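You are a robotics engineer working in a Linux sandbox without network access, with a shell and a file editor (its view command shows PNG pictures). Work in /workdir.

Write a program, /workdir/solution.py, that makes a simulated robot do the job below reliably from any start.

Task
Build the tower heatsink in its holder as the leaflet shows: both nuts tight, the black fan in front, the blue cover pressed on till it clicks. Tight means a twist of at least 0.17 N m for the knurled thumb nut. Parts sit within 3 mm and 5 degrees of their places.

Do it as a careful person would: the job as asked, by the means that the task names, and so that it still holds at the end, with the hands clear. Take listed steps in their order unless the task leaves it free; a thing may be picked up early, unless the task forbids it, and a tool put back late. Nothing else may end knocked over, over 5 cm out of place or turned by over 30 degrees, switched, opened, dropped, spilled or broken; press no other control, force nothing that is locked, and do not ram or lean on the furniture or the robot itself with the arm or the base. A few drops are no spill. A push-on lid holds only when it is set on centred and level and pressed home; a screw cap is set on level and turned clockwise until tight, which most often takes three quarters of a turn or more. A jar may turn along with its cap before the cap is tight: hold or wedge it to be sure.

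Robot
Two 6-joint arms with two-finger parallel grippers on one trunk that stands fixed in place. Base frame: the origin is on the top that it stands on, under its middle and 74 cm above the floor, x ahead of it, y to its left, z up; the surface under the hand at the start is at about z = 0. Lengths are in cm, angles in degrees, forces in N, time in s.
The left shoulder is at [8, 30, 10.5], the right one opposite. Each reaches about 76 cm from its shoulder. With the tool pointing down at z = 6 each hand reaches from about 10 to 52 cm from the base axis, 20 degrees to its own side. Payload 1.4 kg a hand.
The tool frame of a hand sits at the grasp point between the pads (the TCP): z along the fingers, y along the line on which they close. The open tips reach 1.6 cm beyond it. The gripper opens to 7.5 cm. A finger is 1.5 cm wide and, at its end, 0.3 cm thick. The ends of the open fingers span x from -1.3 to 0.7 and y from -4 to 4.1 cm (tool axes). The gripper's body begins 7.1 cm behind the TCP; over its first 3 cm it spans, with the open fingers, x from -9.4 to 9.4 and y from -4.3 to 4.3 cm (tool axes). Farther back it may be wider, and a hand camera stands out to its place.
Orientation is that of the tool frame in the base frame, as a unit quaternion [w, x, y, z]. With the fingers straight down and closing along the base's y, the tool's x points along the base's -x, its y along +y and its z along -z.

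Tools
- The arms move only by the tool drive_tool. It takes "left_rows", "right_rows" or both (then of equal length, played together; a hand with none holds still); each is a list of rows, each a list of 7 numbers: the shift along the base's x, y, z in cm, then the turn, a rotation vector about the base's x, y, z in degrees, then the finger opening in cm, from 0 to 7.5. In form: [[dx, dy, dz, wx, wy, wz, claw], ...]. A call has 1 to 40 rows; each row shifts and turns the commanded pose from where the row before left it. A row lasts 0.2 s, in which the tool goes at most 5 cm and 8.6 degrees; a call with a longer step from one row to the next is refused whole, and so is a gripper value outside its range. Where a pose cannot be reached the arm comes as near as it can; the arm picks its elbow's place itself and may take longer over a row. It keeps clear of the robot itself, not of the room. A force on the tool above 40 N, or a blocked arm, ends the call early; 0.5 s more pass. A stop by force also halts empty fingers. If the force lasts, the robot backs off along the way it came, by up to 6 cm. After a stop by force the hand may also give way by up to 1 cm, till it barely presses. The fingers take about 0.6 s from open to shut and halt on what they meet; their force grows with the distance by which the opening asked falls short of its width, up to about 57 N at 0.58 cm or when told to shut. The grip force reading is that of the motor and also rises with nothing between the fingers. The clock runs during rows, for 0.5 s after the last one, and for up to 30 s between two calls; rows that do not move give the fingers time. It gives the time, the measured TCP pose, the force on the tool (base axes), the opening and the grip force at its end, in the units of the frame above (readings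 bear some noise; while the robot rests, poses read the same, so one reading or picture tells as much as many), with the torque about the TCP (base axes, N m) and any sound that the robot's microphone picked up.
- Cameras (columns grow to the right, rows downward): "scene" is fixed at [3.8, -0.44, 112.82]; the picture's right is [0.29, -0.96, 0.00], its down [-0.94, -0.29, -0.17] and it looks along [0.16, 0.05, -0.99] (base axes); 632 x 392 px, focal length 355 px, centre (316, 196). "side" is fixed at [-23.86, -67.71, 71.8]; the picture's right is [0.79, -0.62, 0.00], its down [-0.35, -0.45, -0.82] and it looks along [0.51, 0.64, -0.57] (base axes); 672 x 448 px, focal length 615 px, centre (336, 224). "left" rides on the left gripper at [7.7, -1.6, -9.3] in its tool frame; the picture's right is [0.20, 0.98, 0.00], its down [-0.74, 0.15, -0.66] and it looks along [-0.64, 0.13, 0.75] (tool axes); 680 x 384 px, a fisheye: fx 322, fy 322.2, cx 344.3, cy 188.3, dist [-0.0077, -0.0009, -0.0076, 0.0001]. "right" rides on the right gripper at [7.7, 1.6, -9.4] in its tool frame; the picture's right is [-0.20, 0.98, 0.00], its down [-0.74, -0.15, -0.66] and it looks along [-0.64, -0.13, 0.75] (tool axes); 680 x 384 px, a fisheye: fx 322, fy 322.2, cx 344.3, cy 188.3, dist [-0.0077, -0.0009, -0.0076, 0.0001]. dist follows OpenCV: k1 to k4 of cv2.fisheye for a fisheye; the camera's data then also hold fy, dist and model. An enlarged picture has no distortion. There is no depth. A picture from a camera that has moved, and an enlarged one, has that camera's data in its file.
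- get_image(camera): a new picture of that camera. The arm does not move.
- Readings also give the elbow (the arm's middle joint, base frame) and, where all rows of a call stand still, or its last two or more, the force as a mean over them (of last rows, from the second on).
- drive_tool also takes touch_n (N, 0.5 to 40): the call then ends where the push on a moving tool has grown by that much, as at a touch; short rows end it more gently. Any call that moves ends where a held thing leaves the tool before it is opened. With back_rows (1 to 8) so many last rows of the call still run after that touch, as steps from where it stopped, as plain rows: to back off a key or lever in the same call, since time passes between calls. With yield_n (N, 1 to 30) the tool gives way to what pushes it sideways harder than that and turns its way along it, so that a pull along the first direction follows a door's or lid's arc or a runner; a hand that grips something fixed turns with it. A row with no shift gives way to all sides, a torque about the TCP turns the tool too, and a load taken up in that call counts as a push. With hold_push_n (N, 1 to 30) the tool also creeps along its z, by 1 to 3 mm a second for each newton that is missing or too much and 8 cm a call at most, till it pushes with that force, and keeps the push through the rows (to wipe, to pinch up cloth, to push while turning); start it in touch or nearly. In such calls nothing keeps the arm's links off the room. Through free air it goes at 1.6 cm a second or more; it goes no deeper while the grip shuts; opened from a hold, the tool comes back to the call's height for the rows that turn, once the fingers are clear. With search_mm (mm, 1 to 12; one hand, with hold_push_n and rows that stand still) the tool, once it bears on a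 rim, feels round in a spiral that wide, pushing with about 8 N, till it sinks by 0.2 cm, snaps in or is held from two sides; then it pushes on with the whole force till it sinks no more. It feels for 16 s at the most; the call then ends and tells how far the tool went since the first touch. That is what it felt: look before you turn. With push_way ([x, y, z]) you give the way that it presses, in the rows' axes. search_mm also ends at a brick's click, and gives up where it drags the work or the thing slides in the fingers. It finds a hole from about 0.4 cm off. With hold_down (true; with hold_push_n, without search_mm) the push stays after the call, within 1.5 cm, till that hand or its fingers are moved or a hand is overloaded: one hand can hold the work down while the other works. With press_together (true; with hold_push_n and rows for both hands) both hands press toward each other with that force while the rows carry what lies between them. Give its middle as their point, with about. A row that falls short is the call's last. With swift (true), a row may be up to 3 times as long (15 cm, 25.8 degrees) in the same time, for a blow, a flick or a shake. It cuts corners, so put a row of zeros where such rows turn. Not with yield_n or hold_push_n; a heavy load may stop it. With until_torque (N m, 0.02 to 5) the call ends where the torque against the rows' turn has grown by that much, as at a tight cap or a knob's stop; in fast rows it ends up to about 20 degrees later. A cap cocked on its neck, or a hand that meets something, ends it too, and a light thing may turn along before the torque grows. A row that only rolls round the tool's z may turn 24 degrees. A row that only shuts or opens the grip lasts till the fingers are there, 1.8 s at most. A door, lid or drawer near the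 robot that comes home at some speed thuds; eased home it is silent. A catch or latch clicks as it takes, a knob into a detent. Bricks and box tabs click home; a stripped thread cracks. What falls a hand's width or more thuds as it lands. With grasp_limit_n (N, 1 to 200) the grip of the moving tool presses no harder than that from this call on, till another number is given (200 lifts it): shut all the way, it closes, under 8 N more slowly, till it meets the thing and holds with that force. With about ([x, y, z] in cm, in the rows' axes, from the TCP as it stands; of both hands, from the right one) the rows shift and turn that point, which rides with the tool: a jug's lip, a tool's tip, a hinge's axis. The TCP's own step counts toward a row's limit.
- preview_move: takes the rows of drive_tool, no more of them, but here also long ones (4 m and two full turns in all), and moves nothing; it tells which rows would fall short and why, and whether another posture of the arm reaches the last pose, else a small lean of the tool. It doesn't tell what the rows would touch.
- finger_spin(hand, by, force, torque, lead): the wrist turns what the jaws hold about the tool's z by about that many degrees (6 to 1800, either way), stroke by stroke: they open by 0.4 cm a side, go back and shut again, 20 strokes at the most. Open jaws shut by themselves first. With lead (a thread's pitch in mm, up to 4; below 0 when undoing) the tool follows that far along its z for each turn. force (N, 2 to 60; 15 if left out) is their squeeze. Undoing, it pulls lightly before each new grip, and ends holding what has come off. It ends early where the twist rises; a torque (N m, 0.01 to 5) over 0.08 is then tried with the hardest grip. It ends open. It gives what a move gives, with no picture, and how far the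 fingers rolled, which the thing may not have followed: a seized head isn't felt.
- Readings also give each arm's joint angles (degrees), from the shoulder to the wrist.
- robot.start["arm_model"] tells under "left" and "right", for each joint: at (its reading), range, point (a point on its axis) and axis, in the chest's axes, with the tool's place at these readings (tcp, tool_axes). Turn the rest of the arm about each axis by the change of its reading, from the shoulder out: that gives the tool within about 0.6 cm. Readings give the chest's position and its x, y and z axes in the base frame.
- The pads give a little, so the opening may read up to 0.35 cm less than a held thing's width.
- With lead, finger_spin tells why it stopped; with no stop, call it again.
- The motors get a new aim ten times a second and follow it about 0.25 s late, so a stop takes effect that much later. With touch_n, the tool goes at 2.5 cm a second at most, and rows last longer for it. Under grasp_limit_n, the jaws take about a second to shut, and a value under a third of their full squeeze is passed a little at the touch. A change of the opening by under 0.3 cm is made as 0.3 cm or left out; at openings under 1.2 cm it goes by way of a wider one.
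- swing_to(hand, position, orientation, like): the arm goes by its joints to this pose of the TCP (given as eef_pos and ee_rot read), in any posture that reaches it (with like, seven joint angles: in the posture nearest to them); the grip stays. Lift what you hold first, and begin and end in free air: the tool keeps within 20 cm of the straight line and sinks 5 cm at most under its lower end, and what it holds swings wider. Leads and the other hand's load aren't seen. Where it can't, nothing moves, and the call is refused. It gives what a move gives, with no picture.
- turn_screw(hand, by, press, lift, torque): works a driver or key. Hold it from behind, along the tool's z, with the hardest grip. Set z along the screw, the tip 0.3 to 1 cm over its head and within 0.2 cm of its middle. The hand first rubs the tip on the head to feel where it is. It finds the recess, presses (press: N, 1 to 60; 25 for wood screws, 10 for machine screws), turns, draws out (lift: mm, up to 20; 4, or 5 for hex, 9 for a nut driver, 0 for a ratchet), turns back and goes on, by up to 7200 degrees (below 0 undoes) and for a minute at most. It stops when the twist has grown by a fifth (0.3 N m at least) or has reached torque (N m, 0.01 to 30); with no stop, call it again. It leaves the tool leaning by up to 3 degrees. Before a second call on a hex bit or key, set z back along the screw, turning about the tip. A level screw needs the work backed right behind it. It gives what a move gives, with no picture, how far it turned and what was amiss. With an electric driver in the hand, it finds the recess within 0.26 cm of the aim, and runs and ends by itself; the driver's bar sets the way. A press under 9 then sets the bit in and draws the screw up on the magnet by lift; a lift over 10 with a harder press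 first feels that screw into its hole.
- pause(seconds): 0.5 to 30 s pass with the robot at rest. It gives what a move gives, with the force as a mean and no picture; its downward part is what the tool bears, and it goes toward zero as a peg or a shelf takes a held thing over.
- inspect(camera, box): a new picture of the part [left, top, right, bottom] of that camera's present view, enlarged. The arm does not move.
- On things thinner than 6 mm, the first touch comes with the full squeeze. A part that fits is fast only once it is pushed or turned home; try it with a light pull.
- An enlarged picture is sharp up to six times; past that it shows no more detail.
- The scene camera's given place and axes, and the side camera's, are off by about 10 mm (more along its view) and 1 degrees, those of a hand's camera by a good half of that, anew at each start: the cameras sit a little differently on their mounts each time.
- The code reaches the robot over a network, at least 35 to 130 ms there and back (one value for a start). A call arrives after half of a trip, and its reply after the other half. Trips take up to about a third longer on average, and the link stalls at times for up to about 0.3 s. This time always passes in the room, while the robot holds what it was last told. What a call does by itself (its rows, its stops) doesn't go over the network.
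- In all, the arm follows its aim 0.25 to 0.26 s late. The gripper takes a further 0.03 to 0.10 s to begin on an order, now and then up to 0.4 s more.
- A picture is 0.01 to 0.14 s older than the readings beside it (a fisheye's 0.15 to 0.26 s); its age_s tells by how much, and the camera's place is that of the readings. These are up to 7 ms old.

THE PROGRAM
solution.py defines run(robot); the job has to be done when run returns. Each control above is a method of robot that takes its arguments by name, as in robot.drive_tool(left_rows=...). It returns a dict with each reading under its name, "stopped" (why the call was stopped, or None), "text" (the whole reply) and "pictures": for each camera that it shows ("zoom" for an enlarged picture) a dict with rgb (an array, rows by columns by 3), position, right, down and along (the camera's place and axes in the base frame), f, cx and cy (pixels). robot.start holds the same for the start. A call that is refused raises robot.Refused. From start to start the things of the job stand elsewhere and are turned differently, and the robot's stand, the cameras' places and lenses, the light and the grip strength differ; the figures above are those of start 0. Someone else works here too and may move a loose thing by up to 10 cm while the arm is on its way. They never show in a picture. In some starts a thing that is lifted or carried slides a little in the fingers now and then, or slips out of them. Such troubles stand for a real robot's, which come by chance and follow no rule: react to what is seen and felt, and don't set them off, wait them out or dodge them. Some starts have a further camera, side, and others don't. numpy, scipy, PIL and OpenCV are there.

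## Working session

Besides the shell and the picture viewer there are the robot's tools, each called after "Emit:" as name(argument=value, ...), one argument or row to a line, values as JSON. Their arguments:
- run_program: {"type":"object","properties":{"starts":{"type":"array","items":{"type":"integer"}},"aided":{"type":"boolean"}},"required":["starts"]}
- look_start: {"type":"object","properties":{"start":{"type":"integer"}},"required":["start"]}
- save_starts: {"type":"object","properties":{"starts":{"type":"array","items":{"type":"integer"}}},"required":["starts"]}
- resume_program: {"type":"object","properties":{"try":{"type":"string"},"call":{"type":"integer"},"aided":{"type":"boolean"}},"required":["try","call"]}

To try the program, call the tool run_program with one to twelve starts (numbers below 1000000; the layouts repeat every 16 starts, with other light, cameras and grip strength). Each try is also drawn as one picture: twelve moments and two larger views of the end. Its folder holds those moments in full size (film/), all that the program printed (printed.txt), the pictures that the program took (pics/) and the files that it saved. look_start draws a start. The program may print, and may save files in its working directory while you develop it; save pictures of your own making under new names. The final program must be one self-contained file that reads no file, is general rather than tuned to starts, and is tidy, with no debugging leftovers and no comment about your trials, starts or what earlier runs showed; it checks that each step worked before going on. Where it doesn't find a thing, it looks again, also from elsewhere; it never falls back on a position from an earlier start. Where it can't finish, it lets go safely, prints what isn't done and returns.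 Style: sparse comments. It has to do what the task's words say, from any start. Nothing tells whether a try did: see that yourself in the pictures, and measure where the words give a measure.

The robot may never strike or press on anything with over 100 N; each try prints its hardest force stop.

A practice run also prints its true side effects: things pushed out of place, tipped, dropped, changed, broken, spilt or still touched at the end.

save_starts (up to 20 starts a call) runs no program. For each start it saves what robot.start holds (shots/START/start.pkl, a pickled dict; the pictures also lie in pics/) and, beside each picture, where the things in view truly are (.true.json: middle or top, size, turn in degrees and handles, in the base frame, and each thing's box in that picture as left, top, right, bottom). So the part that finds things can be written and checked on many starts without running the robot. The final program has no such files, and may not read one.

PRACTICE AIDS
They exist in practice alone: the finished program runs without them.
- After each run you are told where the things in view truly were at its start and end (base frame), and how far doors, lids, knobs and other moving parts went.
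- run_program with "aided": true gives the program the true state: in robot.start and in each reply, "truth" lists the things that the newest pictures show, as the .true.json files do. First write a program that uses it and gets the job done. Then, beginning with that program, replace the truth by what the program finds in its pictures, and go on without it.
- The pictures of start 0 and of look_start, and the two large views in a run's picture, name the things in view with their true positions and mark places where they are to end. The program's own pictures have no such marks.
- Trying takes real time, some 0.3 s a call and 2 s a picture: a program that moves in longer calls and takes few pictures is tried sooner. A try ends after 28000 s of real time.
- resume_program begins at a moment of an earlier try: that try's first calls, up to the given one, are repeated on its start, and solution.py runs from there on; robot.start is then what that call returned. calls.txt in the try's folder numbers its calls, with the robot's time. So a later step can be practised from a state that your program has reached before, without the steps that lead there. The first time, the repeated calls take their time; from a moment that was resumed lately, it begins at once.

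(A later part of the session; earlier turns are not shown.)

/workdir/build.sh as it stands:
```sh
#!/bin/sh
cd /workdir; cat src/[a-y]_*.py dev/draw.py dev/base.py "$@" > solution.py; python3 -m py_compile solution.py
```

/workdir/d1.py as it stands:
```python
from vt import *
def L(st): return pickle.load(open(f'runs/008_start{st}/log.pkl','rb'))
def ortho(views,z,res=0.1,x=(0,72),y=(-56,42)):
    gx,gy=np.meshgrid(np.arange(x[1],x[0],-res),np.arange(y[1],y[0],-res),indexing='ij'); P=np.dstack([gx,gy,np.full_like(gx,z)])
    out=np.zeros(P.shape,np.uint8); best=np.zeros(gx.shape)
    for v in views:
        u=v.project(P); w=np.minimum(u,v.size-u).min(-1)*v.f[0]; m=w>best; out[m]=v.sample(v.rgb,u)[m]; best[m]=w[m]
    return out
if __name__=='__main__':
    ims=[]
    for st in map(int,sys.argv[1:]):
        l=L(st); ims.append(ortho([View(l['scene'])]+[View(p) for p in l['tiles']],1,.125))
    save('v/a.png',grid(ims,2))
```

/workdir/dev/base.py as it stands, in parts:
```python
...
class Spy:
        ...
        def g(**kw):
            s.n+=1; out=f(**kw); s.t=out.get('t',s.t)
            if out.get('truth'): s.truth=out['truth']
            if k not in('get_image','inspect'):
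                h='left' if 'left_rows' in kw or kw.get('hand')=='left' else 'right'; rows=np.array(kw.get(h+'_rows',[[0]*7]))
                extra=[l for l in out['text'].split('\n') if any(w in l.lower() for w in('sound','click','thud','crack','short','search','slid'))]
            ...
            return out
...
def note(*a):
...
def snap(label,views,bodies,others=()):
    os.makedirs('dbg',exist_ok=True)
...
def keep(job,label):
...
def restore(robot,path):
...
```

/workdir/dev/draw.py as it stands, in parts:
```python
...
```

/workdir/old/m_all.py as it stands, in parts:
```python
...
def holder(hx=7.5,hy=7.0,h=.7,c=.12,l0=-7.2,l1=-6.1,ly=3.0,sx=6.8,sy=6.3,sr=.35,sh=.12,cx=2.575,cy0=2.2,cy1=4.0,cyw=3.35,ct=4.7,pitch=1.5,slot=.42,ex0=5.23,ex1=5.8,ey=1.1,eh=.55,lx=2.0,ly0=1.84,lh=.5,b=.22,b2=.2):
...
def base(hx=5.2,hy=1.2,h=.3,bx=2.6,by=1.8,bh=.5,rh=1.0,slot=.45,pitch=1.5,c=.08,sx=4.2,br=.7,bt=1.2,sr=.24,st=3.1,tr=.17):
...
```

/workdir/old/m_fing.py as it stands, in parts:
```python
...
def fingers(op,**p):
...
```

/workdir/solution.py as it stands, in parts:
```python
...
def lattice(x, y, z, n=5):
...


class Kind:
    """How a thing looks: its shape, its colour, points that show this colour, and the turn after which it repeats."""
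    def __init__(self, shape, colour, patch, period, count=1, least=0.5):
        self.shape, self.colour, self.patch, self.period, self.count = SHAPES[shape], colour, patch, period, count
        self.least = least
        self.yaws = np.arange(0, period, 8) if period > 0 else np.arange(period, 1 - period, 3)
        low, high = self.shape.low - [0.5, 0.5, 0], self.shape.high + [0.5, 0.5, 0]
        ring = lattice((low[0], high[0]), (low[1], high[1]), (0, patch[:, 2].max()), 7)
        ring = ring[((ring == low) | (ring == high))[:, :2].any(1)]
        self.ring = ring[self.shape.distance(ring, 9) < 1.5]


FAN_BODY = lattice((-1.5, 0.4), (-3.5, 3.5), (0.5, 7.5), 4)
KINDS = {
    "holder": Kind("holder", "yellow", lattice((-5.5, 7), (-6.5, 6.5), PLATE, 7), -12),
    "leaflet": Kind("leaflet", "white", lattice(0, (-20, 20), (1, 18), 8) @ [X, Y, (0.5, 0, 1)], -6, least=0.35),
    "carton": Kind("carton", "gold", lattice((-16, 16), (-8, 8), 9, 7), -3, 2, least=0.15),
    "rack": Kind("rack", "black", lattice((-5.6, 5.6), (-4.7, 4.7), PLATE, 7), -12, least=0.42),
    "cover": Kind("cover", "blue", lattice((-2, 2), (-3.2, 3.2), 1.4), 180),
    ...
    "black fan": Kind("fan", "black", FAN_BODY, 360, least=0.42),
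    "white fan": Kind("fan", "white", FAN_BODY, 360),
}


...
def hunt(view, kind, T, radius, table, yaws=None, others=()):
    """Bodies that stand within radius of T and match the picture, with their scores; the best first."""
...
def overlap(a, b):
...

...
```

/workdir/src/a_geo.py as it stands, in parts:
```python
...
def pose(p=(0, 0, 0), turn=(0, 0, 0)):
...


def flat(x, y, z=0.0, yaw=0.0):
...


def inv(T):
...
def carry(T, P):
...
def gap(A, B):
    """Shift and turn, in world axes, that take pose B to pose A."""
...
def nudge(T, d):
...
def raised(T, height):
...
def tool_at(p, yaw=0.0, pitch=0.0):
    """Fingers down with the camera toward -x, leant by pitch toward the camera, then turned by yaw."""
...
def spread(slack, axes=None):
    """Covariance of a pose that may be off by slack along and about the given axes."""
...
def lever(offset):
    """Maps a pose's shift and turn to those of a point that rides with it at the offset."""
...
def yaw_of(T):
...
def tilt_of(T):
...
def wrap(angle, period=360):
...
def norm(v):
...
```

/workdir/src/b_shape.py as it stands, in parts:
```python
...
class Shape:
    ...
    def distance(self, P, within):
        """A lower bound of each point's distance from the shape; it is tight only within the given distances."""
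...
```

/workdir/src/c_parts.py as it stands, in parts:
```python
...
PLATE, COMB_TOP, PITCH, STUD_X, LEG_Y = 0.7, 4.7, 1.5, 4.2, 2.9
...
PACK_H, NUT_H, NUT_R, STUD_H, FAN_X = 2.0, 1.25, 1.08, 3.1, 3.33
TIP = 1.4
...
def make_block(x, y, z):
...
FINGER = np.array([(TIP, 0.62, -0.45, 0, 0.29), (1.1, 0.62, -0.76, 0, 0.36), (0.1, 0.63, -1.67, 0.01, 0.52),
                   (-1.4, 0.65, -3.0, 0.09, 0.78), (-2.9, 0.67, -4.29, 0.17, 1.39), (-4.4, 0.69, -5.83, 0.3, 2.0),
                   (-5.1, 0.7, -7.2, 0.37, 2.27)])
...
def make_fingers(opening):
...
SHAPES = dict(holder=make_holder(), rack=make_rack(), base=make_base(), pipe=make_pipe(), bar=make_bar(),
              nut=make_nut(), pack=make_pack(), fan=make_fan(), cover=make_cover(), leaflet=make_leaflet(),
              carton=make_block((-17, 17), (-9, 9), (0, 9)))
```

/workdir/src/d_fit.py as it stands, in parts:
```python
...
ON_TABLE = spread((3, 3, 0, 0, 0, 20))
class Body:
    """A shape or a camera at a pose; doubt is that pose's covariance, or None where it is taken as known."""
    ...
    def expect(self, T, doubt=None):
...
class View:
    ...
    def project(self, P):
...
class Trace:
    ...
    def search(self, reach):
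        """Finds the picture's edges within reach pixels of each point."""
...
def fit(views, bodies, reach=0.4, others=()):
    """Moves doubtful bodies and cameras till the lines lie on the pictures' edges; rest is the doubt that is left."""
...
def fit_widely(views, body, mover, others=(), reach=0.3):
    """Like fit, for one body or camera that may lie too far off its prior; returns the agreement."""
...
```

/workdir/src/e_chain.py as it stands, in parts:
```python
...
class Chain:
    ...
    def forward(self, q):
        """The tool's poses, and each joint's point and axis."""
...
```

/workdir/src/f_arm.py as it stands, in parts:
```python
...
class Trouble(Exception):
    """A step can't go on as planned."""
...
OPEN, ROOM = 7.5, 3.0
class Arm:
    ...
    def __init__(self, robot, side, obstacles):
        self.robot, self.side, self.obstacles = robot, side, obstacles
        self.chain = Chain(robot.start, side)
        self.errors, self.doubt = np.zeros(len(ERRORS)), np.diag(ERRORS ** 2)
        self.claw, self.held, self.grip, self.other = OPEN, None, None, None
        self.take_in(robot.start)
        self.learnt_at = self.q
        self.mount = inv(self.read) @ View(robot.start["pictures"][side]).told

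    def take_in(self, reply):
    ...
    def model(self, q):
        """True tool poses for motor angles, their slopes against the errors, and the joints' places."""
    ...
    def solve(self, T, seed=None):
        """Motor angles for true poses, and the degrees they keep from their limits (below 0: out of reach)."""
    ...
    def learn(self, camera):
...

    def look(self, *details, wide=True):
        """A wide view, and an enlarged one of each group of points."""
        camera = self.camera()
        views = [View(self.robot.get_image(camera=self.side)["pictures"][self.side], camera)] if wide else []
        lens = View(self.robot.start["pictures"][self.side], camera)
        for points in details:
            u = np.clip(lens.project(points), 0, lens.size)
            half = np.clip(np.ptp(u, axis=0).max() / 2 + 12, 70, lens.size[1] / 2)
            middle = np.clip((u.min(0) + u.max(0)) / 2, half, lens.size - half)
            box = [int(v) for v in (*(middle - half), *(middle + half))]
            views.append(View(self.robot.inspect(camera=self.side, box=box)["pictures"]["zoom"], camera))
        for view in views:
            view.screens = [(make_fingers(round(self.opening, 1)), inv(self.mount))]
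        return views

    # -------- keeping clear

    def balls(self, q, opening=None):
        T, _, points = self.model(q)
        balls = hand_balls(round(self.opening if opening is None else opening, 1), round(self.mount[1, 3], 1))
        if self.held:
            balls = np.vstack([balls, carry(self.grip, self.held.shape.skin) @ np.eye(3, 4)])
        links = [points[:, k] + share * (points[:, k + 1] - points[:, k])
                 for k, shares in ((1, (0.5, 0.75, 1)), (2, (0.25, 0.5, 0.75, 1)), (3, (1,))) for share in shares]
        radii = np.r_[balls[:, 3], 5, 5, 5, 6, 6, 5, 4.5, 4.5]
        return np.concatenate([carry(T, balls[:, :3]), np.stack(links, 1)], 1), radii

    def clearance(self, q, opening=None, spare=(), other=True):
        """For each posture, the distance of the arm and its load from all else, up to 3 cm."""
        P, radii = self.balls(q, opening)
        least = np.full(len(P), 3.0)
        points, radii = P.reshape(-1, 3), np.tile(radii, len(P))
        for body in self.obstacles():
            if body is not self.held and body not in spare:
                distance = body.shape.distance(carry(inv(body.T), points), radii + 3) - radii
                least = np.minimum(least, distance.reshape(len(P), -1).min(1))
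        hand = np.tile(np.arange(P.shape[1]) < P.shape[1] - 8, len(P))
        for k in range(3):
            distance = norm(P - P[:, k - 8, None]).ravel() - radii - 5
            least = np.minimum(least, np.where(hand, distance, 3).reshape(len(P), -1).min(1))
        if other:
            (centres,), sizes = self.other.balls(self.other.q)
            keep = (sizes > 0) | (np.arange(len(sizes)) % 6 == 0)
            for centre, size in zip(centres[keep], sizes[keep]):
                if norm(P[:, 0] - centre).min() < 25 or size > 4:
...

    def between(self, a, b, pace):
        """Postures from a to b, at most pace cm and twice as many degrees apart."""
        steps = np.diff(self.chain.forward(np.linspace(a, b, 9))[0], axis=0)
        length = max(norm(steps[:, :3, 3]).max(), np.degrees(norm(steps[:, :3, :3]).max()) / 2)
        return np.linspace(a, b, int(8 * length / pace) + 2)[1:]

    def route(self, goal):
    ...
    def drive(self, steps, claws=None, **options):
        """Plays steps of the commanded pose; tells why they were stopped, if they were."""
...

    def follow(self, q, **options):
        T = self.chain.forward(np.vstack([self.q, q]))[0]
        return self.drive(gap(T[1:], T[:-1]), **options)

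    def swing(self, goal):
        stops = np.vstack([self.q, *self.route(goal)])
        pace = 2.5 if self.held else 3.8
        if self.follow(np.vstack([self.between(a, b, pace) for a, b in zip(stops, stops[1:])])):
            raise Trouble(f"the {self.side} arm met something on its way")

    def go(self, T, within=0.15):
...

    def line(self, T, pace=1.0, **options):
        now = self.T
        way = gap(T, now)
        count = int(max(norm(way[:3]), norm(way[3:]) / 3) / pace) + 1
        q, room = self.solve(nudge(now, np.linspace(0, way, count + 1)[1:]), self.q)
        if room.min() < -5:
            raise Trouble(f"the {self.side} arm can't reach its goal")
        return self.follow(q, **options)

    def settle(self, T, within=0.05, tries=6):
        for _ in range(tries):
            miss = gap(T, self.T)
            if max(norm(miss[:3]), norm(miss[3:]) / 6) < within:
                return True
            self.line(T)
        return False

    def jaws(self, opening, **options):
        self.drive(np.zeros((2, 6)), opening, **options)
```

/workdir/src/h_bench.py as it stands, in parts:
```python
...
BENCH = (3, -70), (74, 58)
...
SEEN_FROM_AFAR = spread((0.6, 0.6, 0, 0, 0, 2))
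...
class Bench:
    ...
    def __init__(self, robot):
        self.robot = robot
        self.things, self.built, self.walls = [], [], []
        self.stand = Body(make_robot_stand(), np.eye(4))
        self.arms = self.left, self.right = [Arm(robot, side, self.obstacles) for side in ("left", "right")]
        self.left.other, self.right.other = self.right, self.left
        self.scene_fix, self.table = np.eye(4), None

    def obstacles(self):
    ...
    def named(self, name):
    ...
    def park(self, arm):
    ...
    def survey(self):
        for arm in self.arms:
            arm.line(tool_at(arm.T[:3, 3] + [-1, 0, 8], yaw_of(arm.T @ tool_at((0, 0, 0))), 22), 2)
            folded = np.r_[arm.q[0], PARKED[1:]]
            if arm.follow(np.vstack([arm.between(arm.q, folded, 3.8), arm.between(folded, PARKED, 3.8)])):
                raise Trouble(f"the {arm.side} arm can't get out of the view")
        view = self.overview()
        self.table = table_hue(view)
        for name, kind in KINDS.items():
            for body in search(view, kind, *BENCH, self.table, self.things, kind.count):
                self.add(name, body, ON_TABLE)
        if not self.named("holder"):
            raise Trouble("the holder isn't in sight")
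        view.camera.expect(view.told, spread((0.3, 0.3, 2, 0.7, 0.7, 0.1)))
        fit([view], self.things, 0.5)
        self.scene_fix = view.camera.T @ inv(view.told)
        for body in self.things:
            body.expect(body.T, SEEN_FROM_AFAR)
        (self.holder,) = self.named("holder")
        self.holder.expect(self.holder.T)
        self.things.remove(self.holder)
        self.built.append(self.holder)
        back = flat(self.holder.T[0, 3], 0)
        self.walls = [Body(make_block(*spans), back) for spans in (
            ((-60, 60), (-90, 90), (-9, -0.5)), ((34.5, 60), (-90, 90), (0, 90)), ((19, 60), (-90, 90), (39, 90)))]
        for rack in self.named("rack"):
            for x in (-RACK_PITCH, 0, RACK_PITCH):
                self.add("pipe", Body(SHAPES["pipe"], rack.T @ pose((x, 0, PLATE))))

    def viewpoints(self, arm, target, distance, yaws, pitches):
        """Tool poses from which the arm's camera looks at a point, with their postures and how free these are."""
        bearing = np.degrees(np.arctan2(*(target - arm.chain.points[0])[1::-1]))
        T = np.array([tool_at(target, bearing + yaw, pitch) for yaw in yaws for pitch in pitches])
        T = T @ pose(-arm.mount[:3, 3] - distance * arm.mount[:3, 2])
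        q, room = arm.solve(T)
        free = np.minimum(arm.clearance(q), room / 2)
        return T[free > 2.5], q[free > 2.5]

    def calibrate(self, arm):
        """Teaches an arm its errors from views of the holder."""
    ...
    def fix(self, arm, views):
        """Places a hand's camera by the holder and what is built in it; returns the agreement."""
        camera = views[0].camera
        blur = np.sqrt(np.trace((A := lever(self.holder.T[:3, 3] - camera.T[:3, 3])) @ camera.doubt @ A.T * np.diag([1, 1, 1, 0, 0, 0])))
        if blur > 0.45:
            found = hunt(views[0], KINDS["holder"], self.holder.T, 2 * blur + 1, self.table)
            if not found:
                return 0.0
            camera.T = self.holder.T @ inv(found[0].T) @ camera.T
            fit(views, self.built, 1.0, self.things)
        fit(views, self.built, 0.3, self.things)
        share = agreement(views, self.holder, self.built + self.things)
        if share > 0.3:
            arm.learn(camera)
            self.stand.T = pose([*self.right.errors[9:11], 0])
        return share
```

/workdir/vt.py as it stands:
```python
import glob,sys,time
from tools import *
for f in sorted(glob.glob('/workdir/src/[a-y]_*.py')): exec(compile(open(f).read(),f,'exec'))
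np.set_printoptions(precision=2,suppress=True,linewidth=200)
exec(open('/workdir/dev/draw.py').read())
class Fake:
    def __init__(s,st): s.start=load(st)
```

```bash
cd /workdir && python3 - <<'E'
from d1 import *
np.set_printoptions(precision=6)
l=L(3)
p=l['right']; p=p if isinstance(p,dict) else p[0]
print({k:v for k,v in p.items() if k!='rgb'})
E
cat start0/pics/000_right.json; cat runs/009_start3/log.txt | head -40; ls start0/pics; ls runs/009_start3 runs/009_start3/pics | head -40
```

```text
{'position': array([ 28.14, -28.07,  26.85]), 'right': array([0.1876, 0.9794, 0.0741]), 'down': array([ 0.4439, -0.1518,  0.8831]), 'along': array([ 0.8763, -0.1328, -0.4632]), 'f': 322.0, 'cx': 344.3, 'cy': 188.3, 'fy': 322.2, 'dist': array([-0.0077, -0.0009, -0.0076,  0.0001]), 'model': 'fisheye', 'age_s': 0.227}
{"position": [31.98, -28.21, 22.52], "right": [0.201, 0.9796, 0.0023], "down": [0.7411, -0.1537, 0.6536], "along": [0.6406, -0.1296, -0.7569], "f": 322.0, "cx": 344.3, "cy": 188.3, "fy": 322.2, "dist": [-0.0077, -0.0009, -0.0076, 0.0001], "model": "fisheye", "age_s": 0.215}11 [('carton', array([48.53, 43.56])), ('carton', array([ 47.36, -59.81])), ('rack', array([ 1.59, 60.25])), ('cover', array([45.51,  1.59])), ('base', array([28.35, 19.63])), ('black fan', array([ 34.86, -26.27])), ('pipe', array([-2.41, 60.3 ])), ('pipe', array([ 1.59, 60.25])), ('pipe', array([ 5.59, 60.2 ]))]
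18 fix left 0.49 [-1.22 -0.57  0.3  -3.51 -1.04  1.67] [2.81 2.75 0.99 3.64 3.34 3.91]
20 fix left 0.55 [ 0.08 -0.77 -0.4   1.56 -0.45 -0.06] [0.31 0.45 0.44 0.98 0.81 0.48]
22 fix left 0.59 [ 0.06 -0.14  0.14  0.19 -0.81  0.13] [0.23 0.13 0.21 0.4  0.42 0.39]
24 fix left 0.28 [ 0.21 -0.19 -0.03 -0.15  0.27  0.04] [0.17 0.16 0.18 0.47 0.35 0.3 ]
24 [ 0.95 -1.32  0.03 -3.22  0.84  3.46  0.06 -0.16 -0.37 -1.02  0.45 -0.09  0.34  0.35 -0.53  0.06  0.15  0.07 -0.06  0.09 -0.04  0.   -0.   -0.    0.   -0.01  0.  ]
32 fix right 0.55 [-0.24  0.32  0.08  0.37  1.63 -1.46] [2.7  2.69 0.72 3.4  3.53 3.91]
34 fix right 0.51 [ 0.08 -0.56 -0.28  0.98 -0.33  0.04] [0.24 0.46 0.44 0.67 0.56 0.4 ]
36 fix right 0.53 [-0.16  0.07  0.02  0.14  0.07  0.07] [0.24 0.2  0.2  0.44 0.45 0.29]
38 fix right 0.53 [-0.03  0.24 -0.05 -0.08 -0.39 -0.11] [0.12 0.14 0.13 0.33 0.3  0.26]
40 fix right 0.45 [ 0.16  0.05 -0.05  0.04  0.21  0.14] [0.15 0.21 0.18 0.5  0.38 0.28]
40 [-0.92  0.18 -0.23  0.16 -1.83  0.33 -0.18  0.25  0.51 -0.16  0.03 -0.05 -0.34  0.14 -0.52  0.04  0.05  0.04  0.08  0.02 -0.01  0.03  0.03 -0.02  0.01  0.04  0.08]
41 CHECKPOINT cal t=90 real=79
50 0.18/0.43 0.25/0.25 0.04/0.15 0.16/0.46 0.19/0.38 0.09/0.49 0.11/0.13
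51 fix right 0.57 [-0.07  0.18 -0.07 -0.18  0.05 -0.06] [0.1  0.2  0.14 0.31 0.33 0.23]
58 0.16/1.06 0.04/0.33 0.10/0.28 0.08/0.28 0.11/0.14 0.16/0.51 0.15/0.15
59 fix right 0.56 [ 0.01 -0.03 -0.01 -0.03 -0.06 -0.04] [0.07 0.08 0.06 0.22 0.23 0.19]
66 0.13/0.38 0.23/0.57 0.19/0.19 0.14/0.30 0.10/0.42 0.10/0.20 0.03/0.24
67 fix right 0.57 [-0.03  0.01 -0.02 -0.01  0.   -0.03] [0.06 0.06 0.05 0.19 0.2  0.17]
74 0.04/0.37 0.05/0.23 0.06/0.37 0.16/0.50 0.15/0.32 0.10/0.14 0.25/0.63
75 fix right 0.58 [-0.02  0.02 -0.05 -0.08  0.   -0.01] [0.06 0.06 0.05 0.18 0.19 0.17]
82 0.25/0.96 0.02/0.15 0.03/0.15 0.13/0.38 0.07/0.10 0.16/0.35 0.13/0.15
83 fix right 0.54 [ 0.04 -0.07 -0.02 -0.   -0.06 -0.03] [0.06 0.07 0.06 0.18 0.19 0.17]
90 0.09/0.54 0.16/0.33 0.05/0.48 0.07/0.18 0.04/0.19 0.04/0.19 0.06/0.25
91 fix right 0.58 [-0.05  0.05 -0.02 -0.04  0.07 -0.02] [0.06 0.06 0.06 0.18 0.18 0.17]
000_left.json
000_left.png
000_right.json
000_right.png
000_scene.json
000_scene.png
000_side.json
000_side.png
runs/009_start3:
calls.txt
ck_cal.pkl
dbg
film
film.png
log.txt
moves.txt
pics
printed.txt
solution.py

runs/009_start3/pics:
000_left.json
000_left.png
000_right.json
000_right.png
000_scene.json
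000_scene.png
000_side.json
000_side.png
007_scene.json
007_scene.png
008_zoom.json
008_zoom.png
009_zoom.json
009_zoom.png
010_zoom.json
010_zoom.png
011_zoom.json
011_zoom.png
012_zoom.json
012_zoom.png
013_zoom.json
013_zoom.png
016_left.json
016_left.png
018_left.json
018_left.png
022_left.json
```

```bash
cd /workdir && python3 - <<'E'
import re
def sub(path, a, b, n=1):
    s=open(path).read(); assert a in s, (path,a); open(path,'w').write(s.replace(a,b,n))
f='src/f_arm.py'
sub(f,"""        self.learnt_at = self.q
        self.mount = inv(self.read) @ View(robot.start["pictures"][side]).told
""","""        self.learnt_at = self.aim = self.q
        self.mount = self.told_mount = inv(self.read) @ View(robot.start["pictures"][side]).told
""")
s=open(f).read()
a=s.index("    def look(self"); b=s.index("    # -------- keeping clear")
s=s[:a]+'''    def look(self):
        view = View(self.robot.get_image(camera=self.side)["pictures"][self.side])
        self.q = self.chain.solve((view.told @ inv(self.told_mount))[None], self.q)[0][0]
        view.camera, view.screens = self.camera(), [(make_fingers(round(self.opening, 1)), inv(self.mount))]
        return [view]

    def zoom(self, views, points):
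        """Adds an enlarged view of the points."""
        wide = views[0]
        u = np.clip(wide.project(points), 0, wide.size)
        half = np.clip(np.ptp(u, axis=0).max() / 2 + 12, 70, wide.size[1] / 2)
        middle = np.clip((u.min(0) + u.max(0)) / 2, half, wide.size - half)
        box = [int(v) for v in (*(middle - half), *(middle + half))]
        views.append(View(self.robot.inspect(camera=self.side, box=box)["pictures"]["zoom"], wide.camera))
        views[-1].screens = wide.screens

'''+s[b:]
a=s.index("    def follow(self"); b=s.index("    def swing(self")
s=s[:a]+'''    def follow(self, q, **options):
        T = self.chain.forward(np.vstack([self.aim, q]))[0]
        stopped = self.drive(gap(T[1:], T[:-1]), **options)
        self.aim = self.q if stopped else q[-1]
        return stopped

'''+s[b:]
s=s.replace("stops = np.vstack([self.q, *self.route(goal)])","stops = np.vstack([self.aim, *self.route(goal)])")
a=s.index("    def line(self"); b=s.index("    def jaws(self")
s=s[:a]+'''    def line(self, T, pace=1.0, **options):
        now = self.model(self.aim)[0][0]
        way = gap(T, now)
        count = int(max(norm(way[:3]), norm(way[3:]) / 3) / pace) + 1
        q, room = self.solve(nudge(now, np.linspace(0, way, count + 1)[1:]), self.q)
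        if room.min() < -5:
            raise Trouble(f"the {self.side} arm can't reach its goal")
        return self.follow(q, **options)

    def settle(self, T, within=0.1, tries=5):
        """The arm comes to rest a little off its aim, by chance, so small misses are mended only in part."""
        if norm(gap(T, self.model(self.aim)[0][0])) > 0.03:
            self.line(T)
        for _ in range(tries):
            miss = gap(T, self.T) * [1, 1, 0.6, 0.12, 0.12, 0.12]
            size = max(norm(miss[:3]), norm(miss[3:]))
            if size < within:
                return
            self.aim = self.aim + np.clip(2.5 * size, 0.4, 0.9) * (self.q - self.aim)
            self.line(T)

'''+s[b:]
open(f,'w').write(s)

f='src/g_find.py'
sub(f,'''    "white fan": Kind("fan", "white", FAN_BODY, 360),
''','''    "white fan": Kind("fan", "white", FAN_BODY, 360),
    "pipe": Kind("pipe", "copper", lattice(0, 0, (4.5, 11), 12)[:, None] + [LEG_Y * Y, -LEG_Y * Y], -3, 0),
''')
sub(f,'''        self.shape, self.colour, self.patch, self.period, self.count = SHAPES[shape], colour, patch, period, count
        self.least = least
''','''        self.shape, self.colour, self.period, self.count, self.least = SHAPES[shape], colour, period, count, least
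        self.patch = patch = patch.reshape(-1, 3)
''')
f='src/h_bench.py'
sub(f,"for name, kind in KINDS.items():\n            for body in search(view, kind, *BENCH, self.table, self.things, kind.count):","for name, kind in KINDS.items():\n            for body in search(view, kind, *BENCH, self.table, self.things, kind.count) if kind.count else ():")
sub(f,'''        if not self.named("holder"):
            raise Trouble("the holder isn't in sight")
''','''        if not (self.named("holder") and self.named("rack")):
            raise Trouble("the holder or the rack isn't in sight")
''')
sub(f,'''        self.walls = [Body(make_block(*spans), back) for spans in (
            ((-60, 60), (-90, 90), (-9, -0.5)), ((34.5, 60), (-90, 90), (0, 90)), ((19, 60), (-90, 90), (39, 90)))]
''','''        self.walls += [Body(make_block(x, (-90, 90), z), back) for x, z in (((34.5, 60), (0, 90)), ((19, 60), (39, 90)))]
''')
sub(f,'''        self.things, self.built, self.walls = [], [], []
''','''        self.top = Body(make_block((-60, 90), (-90, 90), (-9, -0.5)), np.eye(4))
        self.things, self.built, self.walls = [], [], [self.top]
''')
sub(f,'''        q, room = arm.solve(T)
        free =''','''        T[:, 2, 3] = np.maximum(T[:, 2, 3], lowest)
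        q, room = arm.solve(T)
        free =''')
sub(f,"def viewpoints(self, arm, target, distance, yaws, pitches):","def viewpoints(self, arm, target, distance, yaws, pitches, lowest=15):")
sub(f,"np.vstack([arm.between(arm.q, folded, 3.8)","np.vstack([arm.between(arm.aim, folded, 3.8)")
sub(f,'''        blur = np.sqrt(np.trace((A := lever(self.holder.T[:3, 3] - camera.T[:3, 3])) @ camera.doubt @ A.T * np.diag([1, 1, 1, 0, 0, 0])))
''','''        A = lever(self.holder.T[:3, 3] - camera.T[:3, 3])[:3]
        blur = np.sqrt(np.trace(A @ camera.doubt @ A.T))
''')
s=open(f).read()
s+='''
    def around(self, body, reach=22):
        return [b for b in self.things + self.built if b is not body and norm(b.T[:3, 3] - body.T[:3, 3]) < reach]

    def study(self, arm, body):
        """Measures a loose thing from where the hand stands; tells whether it is there."""
        views, kind, others = arm.look(), KINDS[body.name], self.around(body)
        for radius, yaws in ((1.6, (-8, 0, 8)[kind.period == 1:]), (11, None))[:1 + bool(kind.count)]:
            found = hunt(views[0], kind, body.T, radius, self.table, yaws, others)
            found = [b for b in found if b.score > 0.5 and not any(overlap(b, c) for c in others if kind.count)]
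            note('study', body.name, radius, [(round(b.score, 2), gap(b.T, body.T)) for b in found])
            if found:
                break
        else:
            snap('lost', views, [body], others)
            return False
        T = found[0].T
        if kind.period == 1:
            T[:3, :3] = body.T[:3, :3]
        if norm(gap(T, body.T) * [1, 1, 1, 0, 0, 0.2]) > 2:
            body.expect(T, ON_TABLE)
        body.T = T
        fit(views, [body], 0.3, others)
        arm.learn(views[0].camera)
        body.expect(arm.T @ arm.mount @ inv(views[0].camera.T) @ body.T, body.doubt)
        snap('study', views, [body], others)
        body.expect(flat(*body.T[:2, 3], body.prior[2, 3], yaw_of(body.T)), SEEN_FROM_AFAR)
        return True
'''
open(f,'w').write(s)
E
cat > src/i_hands.py <<'E'

# ---------------------------------------------------------------- taking and setting down

IN_HAND = (0.3, 0.15, 0.3, 2, 4, 2)


class Grasp:
    """Where the finger tips go in a part's frame, how wide the part is there, and how wide the fingers come."""

    def __init__(self, tips, yaw, pitch, width, opening, merit=0.0):
        T = tool_at((0, 0, 0), yaw, pitch)
        corners = carry(T, [(FINGER[0, k], 0, TIP) for k in (1, 2)])
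        self.T = pose(tips - np.r_[corners[:, :2].mean(0), corners[:, 2].min()]) @ T
        self.width, self.opening, self.merit = width, opening, merit


def leaning(tips, yaw, pitches, width, opening):
    """Grasps that differ in pitch, the better ones first."""
    return [Grasp(tips, yaw, pitch, width, opening, -0.04 * k) for k, pitch in enumerate(pitches)]


ANY_PITCH = (20, 10, 30, 0, 40, -10, -20)
CARRYING = {
    "base": leaning((0, 0, 0.2), 0, ANY_PITCH, 3.58, 5.4),
    "bar": leaning((0, 0, 0.2), 0, ANY_PITCH, 2.8, 4.6),
    "nut": leaning((0, 0, 0.2), 0, ANY_PITCH, 2 * NUT_R, 3.8),
    "pack": leaning((0, 0, 0.3), 90, ANY_PITCH, 5.2, 7),
    "cover": leaning((0, 0, 0.2), 90, ANY_PITCH, 4.8, 6.6),
    "black fan": leaning((-0.6, 0, 5.8), 90, ANY_PITCH, 2.51, 4.4),
    "white fan": leaning((-0.6, 0, 5.8), 90, ANY_PITCH, 2.51, 4.4),
}


def turns_of(body):
    period = KINDS[body.name].period
    return [flat(0, 0, 0, yaw) for yaw in np.arange(0, 360, 20 if period == 1 else period if period > 0 else 360)]


class Hands(Bench):
    def freedom(self, arm, body, places, grasps, rise=5.0):
        """For each place of a body and each grasp: above 0 where the arm can come straight down to it."""
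        T = np.array([[place @ g.T for g in grasps] for place in places]).reshape(-1, 4, 4)
        q, room = arm.solve(T)
        free = np.minimum(room - ROOM, 12) / 12
        for height in (0, rise / 2, rise):
            ok = free > 0
            if ok.any():
                q[ok], room = arm.solve(raised(T[ok], height), q[ok])
                clear = arm.clearance(q[ok], max(g.opening for g in grasps), [body, self.top], other=False)
                free[ok] = np.min([free[ok], (room - ROOM) / 12, clear - 0.25], 0)
        free = free.reshape(len(places), -1)
        return np.where(free > 0, np.maximum(free + [g.merit for g in grasps], 0.01), 0)

    def choose(self, arm, body, grasps):
        """The best grasp on a body where it stands; the body takes the turn that goes with it."""
        turns = turns_of(body)
        free = self.freedom(arm, body, [body.T @ turn for turn in turns], grasps)
        i, k = np.unravel_index(free.argmax(), free.shape)
        body.expect(body.T @ turns[i], body.doubt)
        return grasps[k], free[i, k]

    def pick(self, arm, body, grasp):
        """Tells whether the body hangs in the fingers."""
        self.park(arm.other)
        arm.jaws(grasp.opening)
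        over = body.shape.high[2] - grasp.T[2, 3] + TIP + 0.8 if body.name != "pipe" else 7.5
        for height in (over + 3, over, over):
            place = body.T
            arm.go(raised(place @ grasp.T, height), 0.3)
            if not self.study(arm, body) or self.freedom(arm, body, [body.T], [grasp]).max() == 0:
                return False
            if height == over and norm(gap(body.T, place)[:3]) < 0.7:
                break
        T = body.T @ grasp.T
        arm.settle(raised(T, over), 0.15)
        arm.line(raised(T, 0.15), 0.5, touch_n=12)
        arm.settle(T, 0.15, 2)
        note('grasp miss', gap(T, arm.T))
        arm.jaws(0)
        note('width', arm.opening, grasp.width)
        if not -0.6 < arm.opening - grasp.width < 0.25:
            arm.jaws(grasp.opening)
            arm.line(raised(T, over + 2))
            return False
        arm.held, arm.grip = body, inv(arm.T) @ body.T
        arm.grip[1, 3] = inv(grasp.T)[1, 3]
        self.things.remove(body)
        arm.line(raised(T, 5), 0.8)
        return self.check_grip(arm, arm.look())

    def check_grip(self, arm, views):
        """Measures how the held body sits in the fingers."""
        body, camera = arm.held, views[0].camera
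        tool = camera.T @ inv(arm.mount)
        doubt, camera.doubt = camera.doubt, None
        body.expect(tool @ arm.grip, spread(IN_HAND, tool))
        share = fit_widely(views, body, body, self.around(body))
        camera.doubt = doubt
        note('grip', body.name, share, gap(inv(tool) @ body.T, arm.grip), np.sqrt(np.diag(body.rest)))
        snap('grip', views, [body], self.around(body))
        if share < 0.3:
            return False
        arm.grip = inv(tool) @ body.T
        for view in views:
            view.screens = [*view.screens[:1], (body.shape, inv(camera.T) @ body.T)]
        return True

    def align(self, arm, T, focus, within=0.1):
        """Brings the held body to a pose over the holder, by sight."""
        for _ in range(3):
            arm.settle(T @ inv(arm.grip), within)
            views = arm.look()
            arm.zoom(views, focus)
            self.check_grip(arm, views)
            share = self.fix(arm, views)
            snap('align', views, [*self.built])
            miss = gap(T, views[0].camera.T @ inv(arm.mount) @ arm.grip)
            note('align', share, miss, 'model', gap(T, arm.T @ arm.grip), truly(self, arm.held))
            if max(norm(miss[:2]), norm(miss[3:]) / 8) < 1.5 * within:
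                break
        arm.settle(T @ inv(arm.grip), within)
E
cat >> dev/base.py <<'E'
TRUE={'base':'copper base','pipe':'heat pipe','bar':'clamp bar','nut':'thumb nut','pack':'fin pack','cover':'top cover','black fan':'fan','white fan':'fan'}
def truly(job,body):
    """true centre/yaw/tilt of the nearest such thing, and my estimate, both from the holder"""
    tr=SPY[0].truth
    if not tr or body is None: return ''
    if isinstance(tr,dict): tr=tr.get('things',tr)
    h=job.holder.T; H=np.array([32.2,-5.5,0] if h[0,3]<34.7 else [37.2,-10.5,0])
    T=next((a.T@a.grip for a in job.arms if a.held is body),body.T); T=inv(h)@T
    c=carry(T,(body.shape.low+body.shape.high)/2)
    ts=[t for t in tr if TRUE[body.name] in t['name']]
    if not ts: return 'unseen'
    t=min(ts,key=lambda t:norm(t['centre']-H-c))
    return 'TRUE %s yaw %s tilt %s | mine %s %.1f %.1f'%(t['centre']-H,t['yaw'],t['tilt'],c,wrap(yaw_of(T)-90,180),tilt_of(T))
E
cat > dev/t.py <<'E'
def run(robot):
    SPY[0]=robot=Spy(robot); j=Hands(robot); j.survey()
    note([(b.name,b.T[:2,3],round(yaw_of(b.T))) for b in j.things+j.built])
    for a in j.arms:
        j.calibrate(a); note(a.errors[:15])
        if a is j.left: j.park(a)
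    keep(j,'cal')
    b,=j.named('base'); G=leaning((0,0,0.5),90,(20,25,15,30),5.2,5.9); G2=leaning((4.2,0,0.5),0,(0,5,-5),1.38,3.2)
    tg=j.holder.T@flat(0,0,PLATE)
    for a in j.arms:
        note(a.side,'place',j.freedom(a,b,[tg],G+[Grasp((0,0,.5),-90,20,5.2,5.9)]),j.freedom(a,b,[tg],G2),'pick',j.freedom(a,b,[b.T@t for t in turns_of(b)],G),j.freedom(a,b,[b.T@t for t in turns_of(b)],G2))
E
./build.sh dev/t.py
```

```text
(no output)
```

Emit:
run_program(
  starts=[3],
  aided=true,
)

```text
start 3: the program ran to its end; ended at 77 s after 42 calls; force stops 0; side effects: none; picture: runs/011_start3/film.png
truly, at the start (base frame, cm): copper base block middle [28.2, 19.4, 1.6], turned 58.0 degrees; looped heat pipe middle [40.6, 18.5, 7.0], turned -90.0 degrees; looped heat pipe middle [44.4, 18.5, 7.0], turned -90.0 degrees; looped heat pipe middle [48.4, 18.5, 7.0], turned -90.0 degrees; clamp bar middle [60.1, 26.3, 0.9], turned -110.0 degrees; fin pack middle [18.6, -14.3, 1.0], turned 95.0 degrees; fin pack middle [23.1, -40.1, 1.0], turned -98.0 degrees; fin pack middle [16.2, -1.3, 1.0], turned -49.0 degrees; fin pack middle [36.5, -43.7, 1.0], turned -40.0 degrees; slide-on fan middle [35.1, -26.2, 4.2], turned -116.0 degrees; slide-on fan middle [44.8, -31.8, 4.2], turned -128.0 degrees; knurled thumb nut middle [25.6, -1.1, 0.7], turned -63.0 degrees; knurled thumb nut middle [33.5, 6.2, 0.7], turned -114.0 degrees; top cover middle [45.5, 1.7, 0.7], turned -105.0 degrees; carton middle [48.0, 43.5, 4.5], turned 0.0 degrees; tower heatsink leaflet middle [62.2, -10.5, 13.3], turned -91.0 degrees
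truly, at the end (base frame, cm): copper base block middle [28.2, 19.4, 1.6], turned 58.0 degrees; looped heat pipe middle [40.6, 18.5, 7.0], turned -90.0 degrees; looped heat pipe middle [44.4, 18.5, 7.0], turned -90.0 degrees; looped heat pipe middle [48.4, 18.5, 7.0], turned -90.0 degrees; clamp bar middle [60.1, 26.3, 0.9], turned -110.0 degrees; fin pack middle [18.6, -14.3, 1.0], turned 95.0 degrees; fin pack middle [23.1, -40.1, 1.0], turned -98.0 degrees; fin pack middle [16.2, -1.3, 1.0], turned -49.0 degrees; fin pack middle [36.5, -43.7, 1.0], turned -40.0 degrees; slide-on fan middle [35.1, -26.2, 4.2], turned -116.0 degrees; slide-on fan middle [44.8, -31.8, 4.2], turned -128.0 degrees; knurled thumb nut middle [25.6, -1.1, 0.7], turned -63.0 degrees; knurled thumb nut middle [33.5, 6.2, 0.7], turned -114.0 degrees; top cover middle [45.5, 1.7, 0.7], turned -105.0 degrees; tower heatsink leaflet middle [62.2, -10.5, 13.3], turned -91.0 degrees; carton middle [48.0, -59.5, 4.5], turned 0.0 degrees
```

```bash
cd /workdir && cat runs/011_start3/log.txt; cat runs/011_start3/printed.txt | tail -5
```

```text
11 [('leaflet', array([ 52.4 , -10.12]), -2), ('carton', array([48.33, 43.88]), -1), ('carton', array([ 47.12, -59.18]), -1), ('rack', array([44.51, 18.84]), -1), ('cover', array([45.26,  2.  ]), 164), ('base', array([28.16, 20.01]), 148), ('nut', array([33.38,  6.64]), -1), ('nut', array([25.38, -0.59]), -17), ('pack', array([ 22.4 , -39.57]), 172), ('pack', array([ 35.74, -43.35]), 49), ('pack', array([15.95, -0.65]), 40), ('pack', array([ 18.21, -13.75]), 4), ('bar', array([60.19, 26.47]), 159), ('black fan', array([ 34.61, -25.79]), -27), ('white fan', array([ 44.28, -31.52]), -39), ('pipe', array([40.51, 18.89]), -1), ('pipe', array([44.51, 18.84]),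 -1), ('pipe', array([48.51, 18.79]), -1), ('holder', array([ 36.72, -10.11]), -1)]
24 [ 0.81 -0.21 -0.68 -3.07  0.46  2.88  0.39 -0.43 -0.93 -1.1   1.19  0.02  0.14  0.12 -0.45]
42 [-0.73 -0.75  0.39  0.28 -1.62  0.82  0.27  0.08 -0.06 -0.23  0.68 -0.01 -0.53  0.15 -0.41]
42 CHECKPOINT cal t=77 real=67
42 left place [[0.   0.   0.   0.   0.17]] [[0. 0. 0.]] pick [[0.9  0.37 0.92 0.  ]
 [1.   0.96 0.92 0.88]] [[0. 0. 0.]
 [0. 0. 0.]]
42 right place [[0.   0.   0.09 0.   0.  ]] [[0.25 0.21 0.  ]] pick [[0.   0.   0.   0.  ]
 [0.   0.81 0.   0.71]] [[0. 0. 0.]
 [0. 0. 0.]]
```

```bash
cd /workdir && cat > dev/t.py <<'E'
def run(robot):
    j=restore(robot,'/workdir/runs/011_start3/ck_cal.pkl'); a=j.right
    b,=j.named('base'); G=leaning((0,0,0.5),90,(20,25),5.2,5.9)
    g,f=j.choose(a,b,G); note(G.index(g),f)
    note(j.pick(a,b,g), truly(j,b))
    keep(j,'base_held')
    tg=j.holder.T@flat(0,0,PLATE); focus=carry(tg,lattice((-6,6),(-3,3),(0,3),2))
    a.go(raised(tg,5.2)@inv(a.grip))
    for h in (5.2,1.3):
        j.align(a,raised(tg,h),focus)
    note(a.line(raised(tg,-.4)@inv(a.grip),.3,touch_n=8)); note(gap(a.T@a.grip,tg))
    a.jaws(5.9); b.expect(a.T@a.grip); a.held=None; j.built.append(b)
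    a.line(raised(a.T,6)); v=a.look(); a.zoom(v,focus); j.fix(a,v); b.expect(b.T,spread((.2,.2,.2,2,2,2))); fit(v,[b,j.holder]); note(gap(b.T,tg),truly(j,b)); snap('after',v,j.built)
    b.expect(b.T); keep(j,'base')
E
./build.sh dev/t.py
```

```text
(no output)
```

Emit:
resume_program(
  try="011_start3",
  call=42,
  aided=true,
)

```text
start 3: the program crashed; ended at 79 s after 1 calls; force stops 0; side effects: none; picture: runs/012_start3/film.png
truly, at the start (base frame, cm): copper base block middle [28.2, 19.4, 1.6], turned 58.0 degrees; looped heat pipe middle [40.6, 18.5, 7.0], turned -90.0 degrees; looped heat pipe middle [44.4, 18.5, 7.0], turned -90.0 degrees; looped heat pipe middle [48.4, 18.5, 7.0], turned -90.0 degrees; clamp bar middle [60.1, 26.3, 0.9], turned -110.0 degrees; fin pack middle [18.6, -14.3, 1.0], turned 95.0 degrees; fin pack middle [23.1, -40.1, 1.0], turned -98.0 degrees; fin pack middle [16.2, -1.3, 1.0], turned -49.0 degrees; fin pack middle [36.5, -43.7, 1.0], turned -40.0 degrees; slide-on fan middle [35.1, -26.2, 4.2], turned -116.0 degrees; slide-on fan middle [44.8, -31.8, 4.2], turned -128.0 degrees; knurled thumb nut middle [25.6, -1.1, 0.7], turned -63.0 degrees; knurled thumb nut middle [33.5, 6.2, 0.7], turned -114.0 degrees; top cover middle [45.5, 1.7, 0.7], turned -105.0 degrees; carton middle [48.0, 43.5, 4.5], turned 0.0 degrees; tower heatsink leaflet middle [62.2, -10.5, 13.3], turned -91.0 degrees
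truly, at the end (base frame, cm): copper base block middle [28.2, 19.4, 1.6], turned 58.0 degrees; looped heat pipe middle [40.6, 18.5, 7.0], turned -90.0 degrees; looped heat pipe middle [44.4, 18.5, 7.0], turned -90.0 degrees; looped heat pipe middle [48.4, 18.5, 7.0], turned -90.0 degrees; clamp bar middle [60.1, 26.3, 0.9], turned -110.0 degrees; fin pack middle [18.6, -14.3, 1.0], turned 95.0 degrees; fin pack middle [23.1, -40.1, 1.0], turned -98.0 degrees; fin pack middle [16.2, -1.3, 1.0], turned -49.0 degrees; fin pack middle [36.5, -43.7, 1.0], turned -40.0 degrees; slide-on fan middle [35.1, -26.2, 4.2], turned -116.0 degrees; slide-on fan middle [44.8, -31.8, 4.2], turned -128.0 degrees; knurled thumb nut middle [25.6, -1.1, 0.7], turned -63.0 degrees; knurled thumb nut middle [33.5, 6.2, 0.7], turned -114.0 degrees; top cover middle [45.5, 1.7, 0.7], turned -105.0 degrees; tower heatsink leaflet middle [62.2, -10.5, 13.3], turned -91.0 degrees; carton middle [48.0, -59.5, 4.5], turned 0.0 degrees
Traceback (most recent call last):
  File "solution.py", line 1440, in run
    note(j.pick(a,b,g), truly(j,b))
         ~~~~~~^^^^^^^
  File "solution.py", line 1317, in pick
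    arm.go(raised(place @ grasp.T, height), 0.3)
    ~~~~~~^^^^^^^^^^^^^^^^^^^^^^^^^^^^^^^^^^^^^^
  File "solution.py", line 900, in go
    self.swing(q)
    ~~~~~~~~~~^^^
  File "solution.py", line 891, in swing
    stops = np.vstack([self.aim, *self.route(goal)])
                                  ~~~~~~~~~~^^^^^^
  File "solution.py", line 869, in route
    raise Trouble(f"the {self.side} arm finds no free way")
<run_path>.Trouble: the right arm finds no free way
```

```bash
cd /workdir && R=$(ls -d runs/* | tail -1); echo $R; cut -c1-230 $R/moves.txt; tail -5 $R/printed.txt; ls $R/dbg
```

```text
runs/012_start3
# 1 0.81
43 drive t79 r n2 d[0. 0. 0. 0. 0. 0.] c5.90  -> p[ 30.55 -19.58  15.34] F[-0.26 -0.03 -0.1 ] M[ 0.05 -0.01  0.01] o5.90 g0  
    stops = np.vstack([self.aim, *self.route(goal)])
                                  ~~~~~~~~~~^^^^^^
  File "solution.py", line 869, in route
    raise Trouble(f"the {self.side} arm finds no free way")
<run_path>.Trouble: the right arm finds no free wayls: cannot access 'runs/012_start3/dbg': No such file or directory
```

```bash
cd /workdir && cat > off.py <<'E'
from vt import *
import os
os.makedirs('/tmp/off',exist_ok=True); _d=os.getcwd(); os.chdir('/tmp/off'); exec(open('/workdir/dev/base.py').read()); os.chdir(_d)
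class FR:
    start=None; Refused=Exception
def note(*a): print(*['%.2f'%x if isinstance(x,(float,np.floating)) else x for x in a])
G=builtins.G; G['note']=note
def ck(run,label):
    import glob
    return restore(FR(),glob.glob('/workdir/runs/%03d_*/ck_%s.pkl'%(run,label))[0])
E
sed -i 's/^from vt import \*/exec(open("\/workdir\/vt.py").read())/' off.py
cat > d6.py <<'E'
exec(open('off.py').read())
j=ck(11,'cal'); a=j.right; b,=j.named('base'); GG=leaning((0,0,0.5),90,(20,25),5.2,5.9)
g,f=j.choose(a,b,GG); a.opening=5.9
over = b.shape.high[2] - g.T[2, 3] + TIP + 0.8
T=raised(b.T@g.T,over+3); q,room=a.solve(T); print(q,room,a.q,a.clearance(np.vstack([q,a.q])),a.clearance(np.vstack([q,a.q]),other=False),j.left.q,j.left.T[:3,3])
Q=a.between(a.q,q[0],2); print(a.clearance(Q)); print(a.clearance(Q,other=False))
for h in (0,2,5,9,14): qq,r=a.solve(raised(T,h),q[0]); print(h,qq,r,a.clearance(qq))
E
python3 d6.py
```

```text
[[67.21 51.62 39.51 62.96 94.94  6.63]] [25.04] [ 23.85  -5.19 102.27  70.42  82.19 -39.72] [1.35 3.  ] [1.35 3.  ] [-89.94  -9.99 100.23  75.55  90.24  -0.14] [ 5.63 56.36 18.65]
[3.   3.   3.   3.   3.   3.   3.   3.   3.   3.   3.   3.   3.   3.   3.   2.87 2.6  2.3  2.   1.67 1.33 0.97 0.94 1.16 1.35]
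[3.   3.   3.   3.   3.   3.   3.   3.   3.   3.   3.   3.   3.   3.   3.   2.87 2.6  2.3  2.   1.67 1.33 0.97 0.94 1.16 1.35]
0 [[67.21 51.62 39.51 62.96 94.94  6.63]] [25.04] [1.35]
2 [[67.21 54.94 28.57 70.58 94.94  6.62]] [17.42] [1.78]
5 [[67.2  56.48 19.51 77.97 94.93  6.61]] [-99.] [1.98]
9 [[67.18 52.85 19.51 81.18 94.92  6.58]] [-99.] [1.52]
14 [[67.16 48.69 19.51 84.8  94.91  6.54]] [-99.] [0.95]
```

```bash
cd /workdir && cat >> off.py <<'E'
def why(a,q,opening=None):
    P,r=a.balls(np.atleast_2d(q),opening); out=[]
    for b in a.obstacles():
        d=b.shape.distance(carry(inv(b.T),P[0]),r+3)-r
        if d.min()<3: out.append((getattr(b,'name','wall'),round(d.min(),2),int(d.argmin())-len(r),P[0][d.argmin()],r[d.argmin()]))
    return out
E
cat >> d6.py <<'E'
print(why(a,q)); print(why(a,Q[-3]))
E
python3 d6.py | tail -2
```

```text
[('wall', np.float64(1.35), -8, array([ 10.67, -18.07,  18.82]), np.float64(5.0))]
[('wall', np.float64(0.94), -8, array([ 11.02, -19.01,  19.6 ]), np.float64(5.0))]
```

```bash
cd /workdir && python3 - <<'E'
f='src/f_arm.py'
s=open(f).read()
a=s.index("        links = [points"); b=s.index("    def between(")
s=s[:a]+'''        links = [points[:, k] + share * (points[:, k + 1] - points[:, k])
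                 for k, shares in ((3, (1,)), (2, (1, 0.75, 0.5, 0.25)), (1, (1, 0.75, 0.5))) for share in shares]
        radii = np.r_[balls[:, 3], 4.5, 4.5, 5, 6, 6, 5, 5, 5]
        return np.concatenate([carry(T, balls[:, :3]), np.stack(links, 1)], 1), radii

    def clearance(self, q, opening=None, spare=(), other=True):
        """For each posture, the distance of the arm and its load from all else, up to 3 cm."""
        P, radii = self.balls(q, opening)
        gaps = [norm(P[:, :-8] - P[:, k, None]) - radii[:-8] - radii[k] for k in (-3, -2, -1)]
        P, radii = P[:, :-2], radii[:-2]
        for body in self.obstacles():
            if body is not self.held and body not in spare:
                distance = body.shape.distance(carry(inv(body.T), P).reshape(-1, 3), np.tile(radii + 3, len(P)))
                gaps.append(distance.reshape(len(P), -1) - radii)
        if other:
            (centres,), sizes = self.other.balls(self.other.q)
            keep = (sizes > 0) | (np.arange(len(sizes)) % 6 == 0)
            gaps += [norm(P - centre) - radii - size - 1 for centre, size in zip(centres[keep], sizes[keep])
                     if norm(P[:, 0] - centre).min() < 25 or size > 4]
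        return np.minimum(np.min([g.min(1) for g in gaps], 0), 3)

'''+s[b:]
open(f,'w').write(s)
E
./build.sh dev/t.py
cat > last.sh <<'E'
#!/bin/sh
cd /workdir; R=$(ls -d runs/* | tail -1); echo $R
if [ "$1" = m ]; then cut -c1-200 $R/moves.txt | tail -${2:-60}; else cut -c1-260 $R/log.txt | tail -${2:-60}; fi
ls $R/dbg 2>/dev/null | tail -${3:-12} | tr '\n' ' '
E
chmod +x last.sh
```

```text
(no output)
```

Emit:
resume_program(
  try="011_start3",
  call=42,
  aided=true,
)

```text
start 3: the program ran to its end; ended at 114 s after 35 calls; force stops 0; side effects: none; picture: runs/013_start3/film.png
truly, at the start (base frame, cm): copper base block middle [28.2, 19.4, 1.6], turned 58.0 degrees; looped heat pipe middle [40.6, 18.5, 7.0], turned -90.0 degrees; looped heat pipe middle [44.4, 18.5, 7.0], turned -90.0 degrees; looped heat pipe middle [48.4, 18.5, 7.0], turned -90.0 degrees; clamp bar middle [60.1, 26.3, 0.9], turned -110.0 degrees; fin pack middle [18.6, -14.3, 1.0], turned 95.0 degrees; fin pack middle [23.1, -40.1, 1.0], turned -98.0 degrees; fin pack middle [16.2, -1.3, 1.0], turned -49.0 degrees; fin pack middle [36.5, -43.7, 1.0], turned -40.0 degrees; slide-on fan middle [35.1, -26.2, 4.2], turned -116.0 degrees; slide-on fan middle [44.8, -31.8, 4.2], turned -128.0 degrees; knurled thumb nut middle [25.6, -1.1, 0.7], turned -63.0 degrees; knurled thumb nut middle [33.5, 6.2, 0.7], turned -114.0 degrees; top cover middle [45.5, 1.7, 0.7], turned -105.0 degrees; carton middle [48.0, 43.5, 4.5], turned 0.0 degrees; tower heatsink leaflet middle [62.2, -10.5, 13.3], turned -91.0 degrees
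truly, at the end (base frame, cm): copper base block middle [37.0, -10.5, 2.4], turned 90.0 degrees; looped heat pipe middle [40.6, 18.5, 7.0], turned -90.0 degrees; looped heat pipe middle [44.4, 18.5, 7.0], turned -90.0 degrees; looped heat pipe middle [48.4, 18.5, 7.0], turned -90.0 degrees; clamp bar middle [60.1, 26.3, 0.9], turned -110.0 degrees; fin pack middle [18.6, -14.3, 1.0], turned 95.0 degrees; fin pack middle [23.1, -40.1, 1.0], turned -98.0 degrees; fin pack middle [16.2, -1.3, 1.0], turned -49.0 degrees; fin pack middle [36.5, -43.7, 1.0], turned -40.0 degrees; slide-on fan middle [35.1, -26.2, 4.2], turned -116.0 degrees; slide-on fan middle [44.8, -31.8, 4.2], turned -128.0 degrees; knurled thumb nut middle [25.6, -1.1, 0.7], turned -63.0 degrees; knurled thumb nut middle [33.5, 6.2, 0.7], turned -114.0 degrees; top cover middle [45.5, 1.7, 0.7], turned -105.0 degrees; tower heatsink leaflet middle [62.2, -10.5, 13.3], turned -91.0 degrees
```

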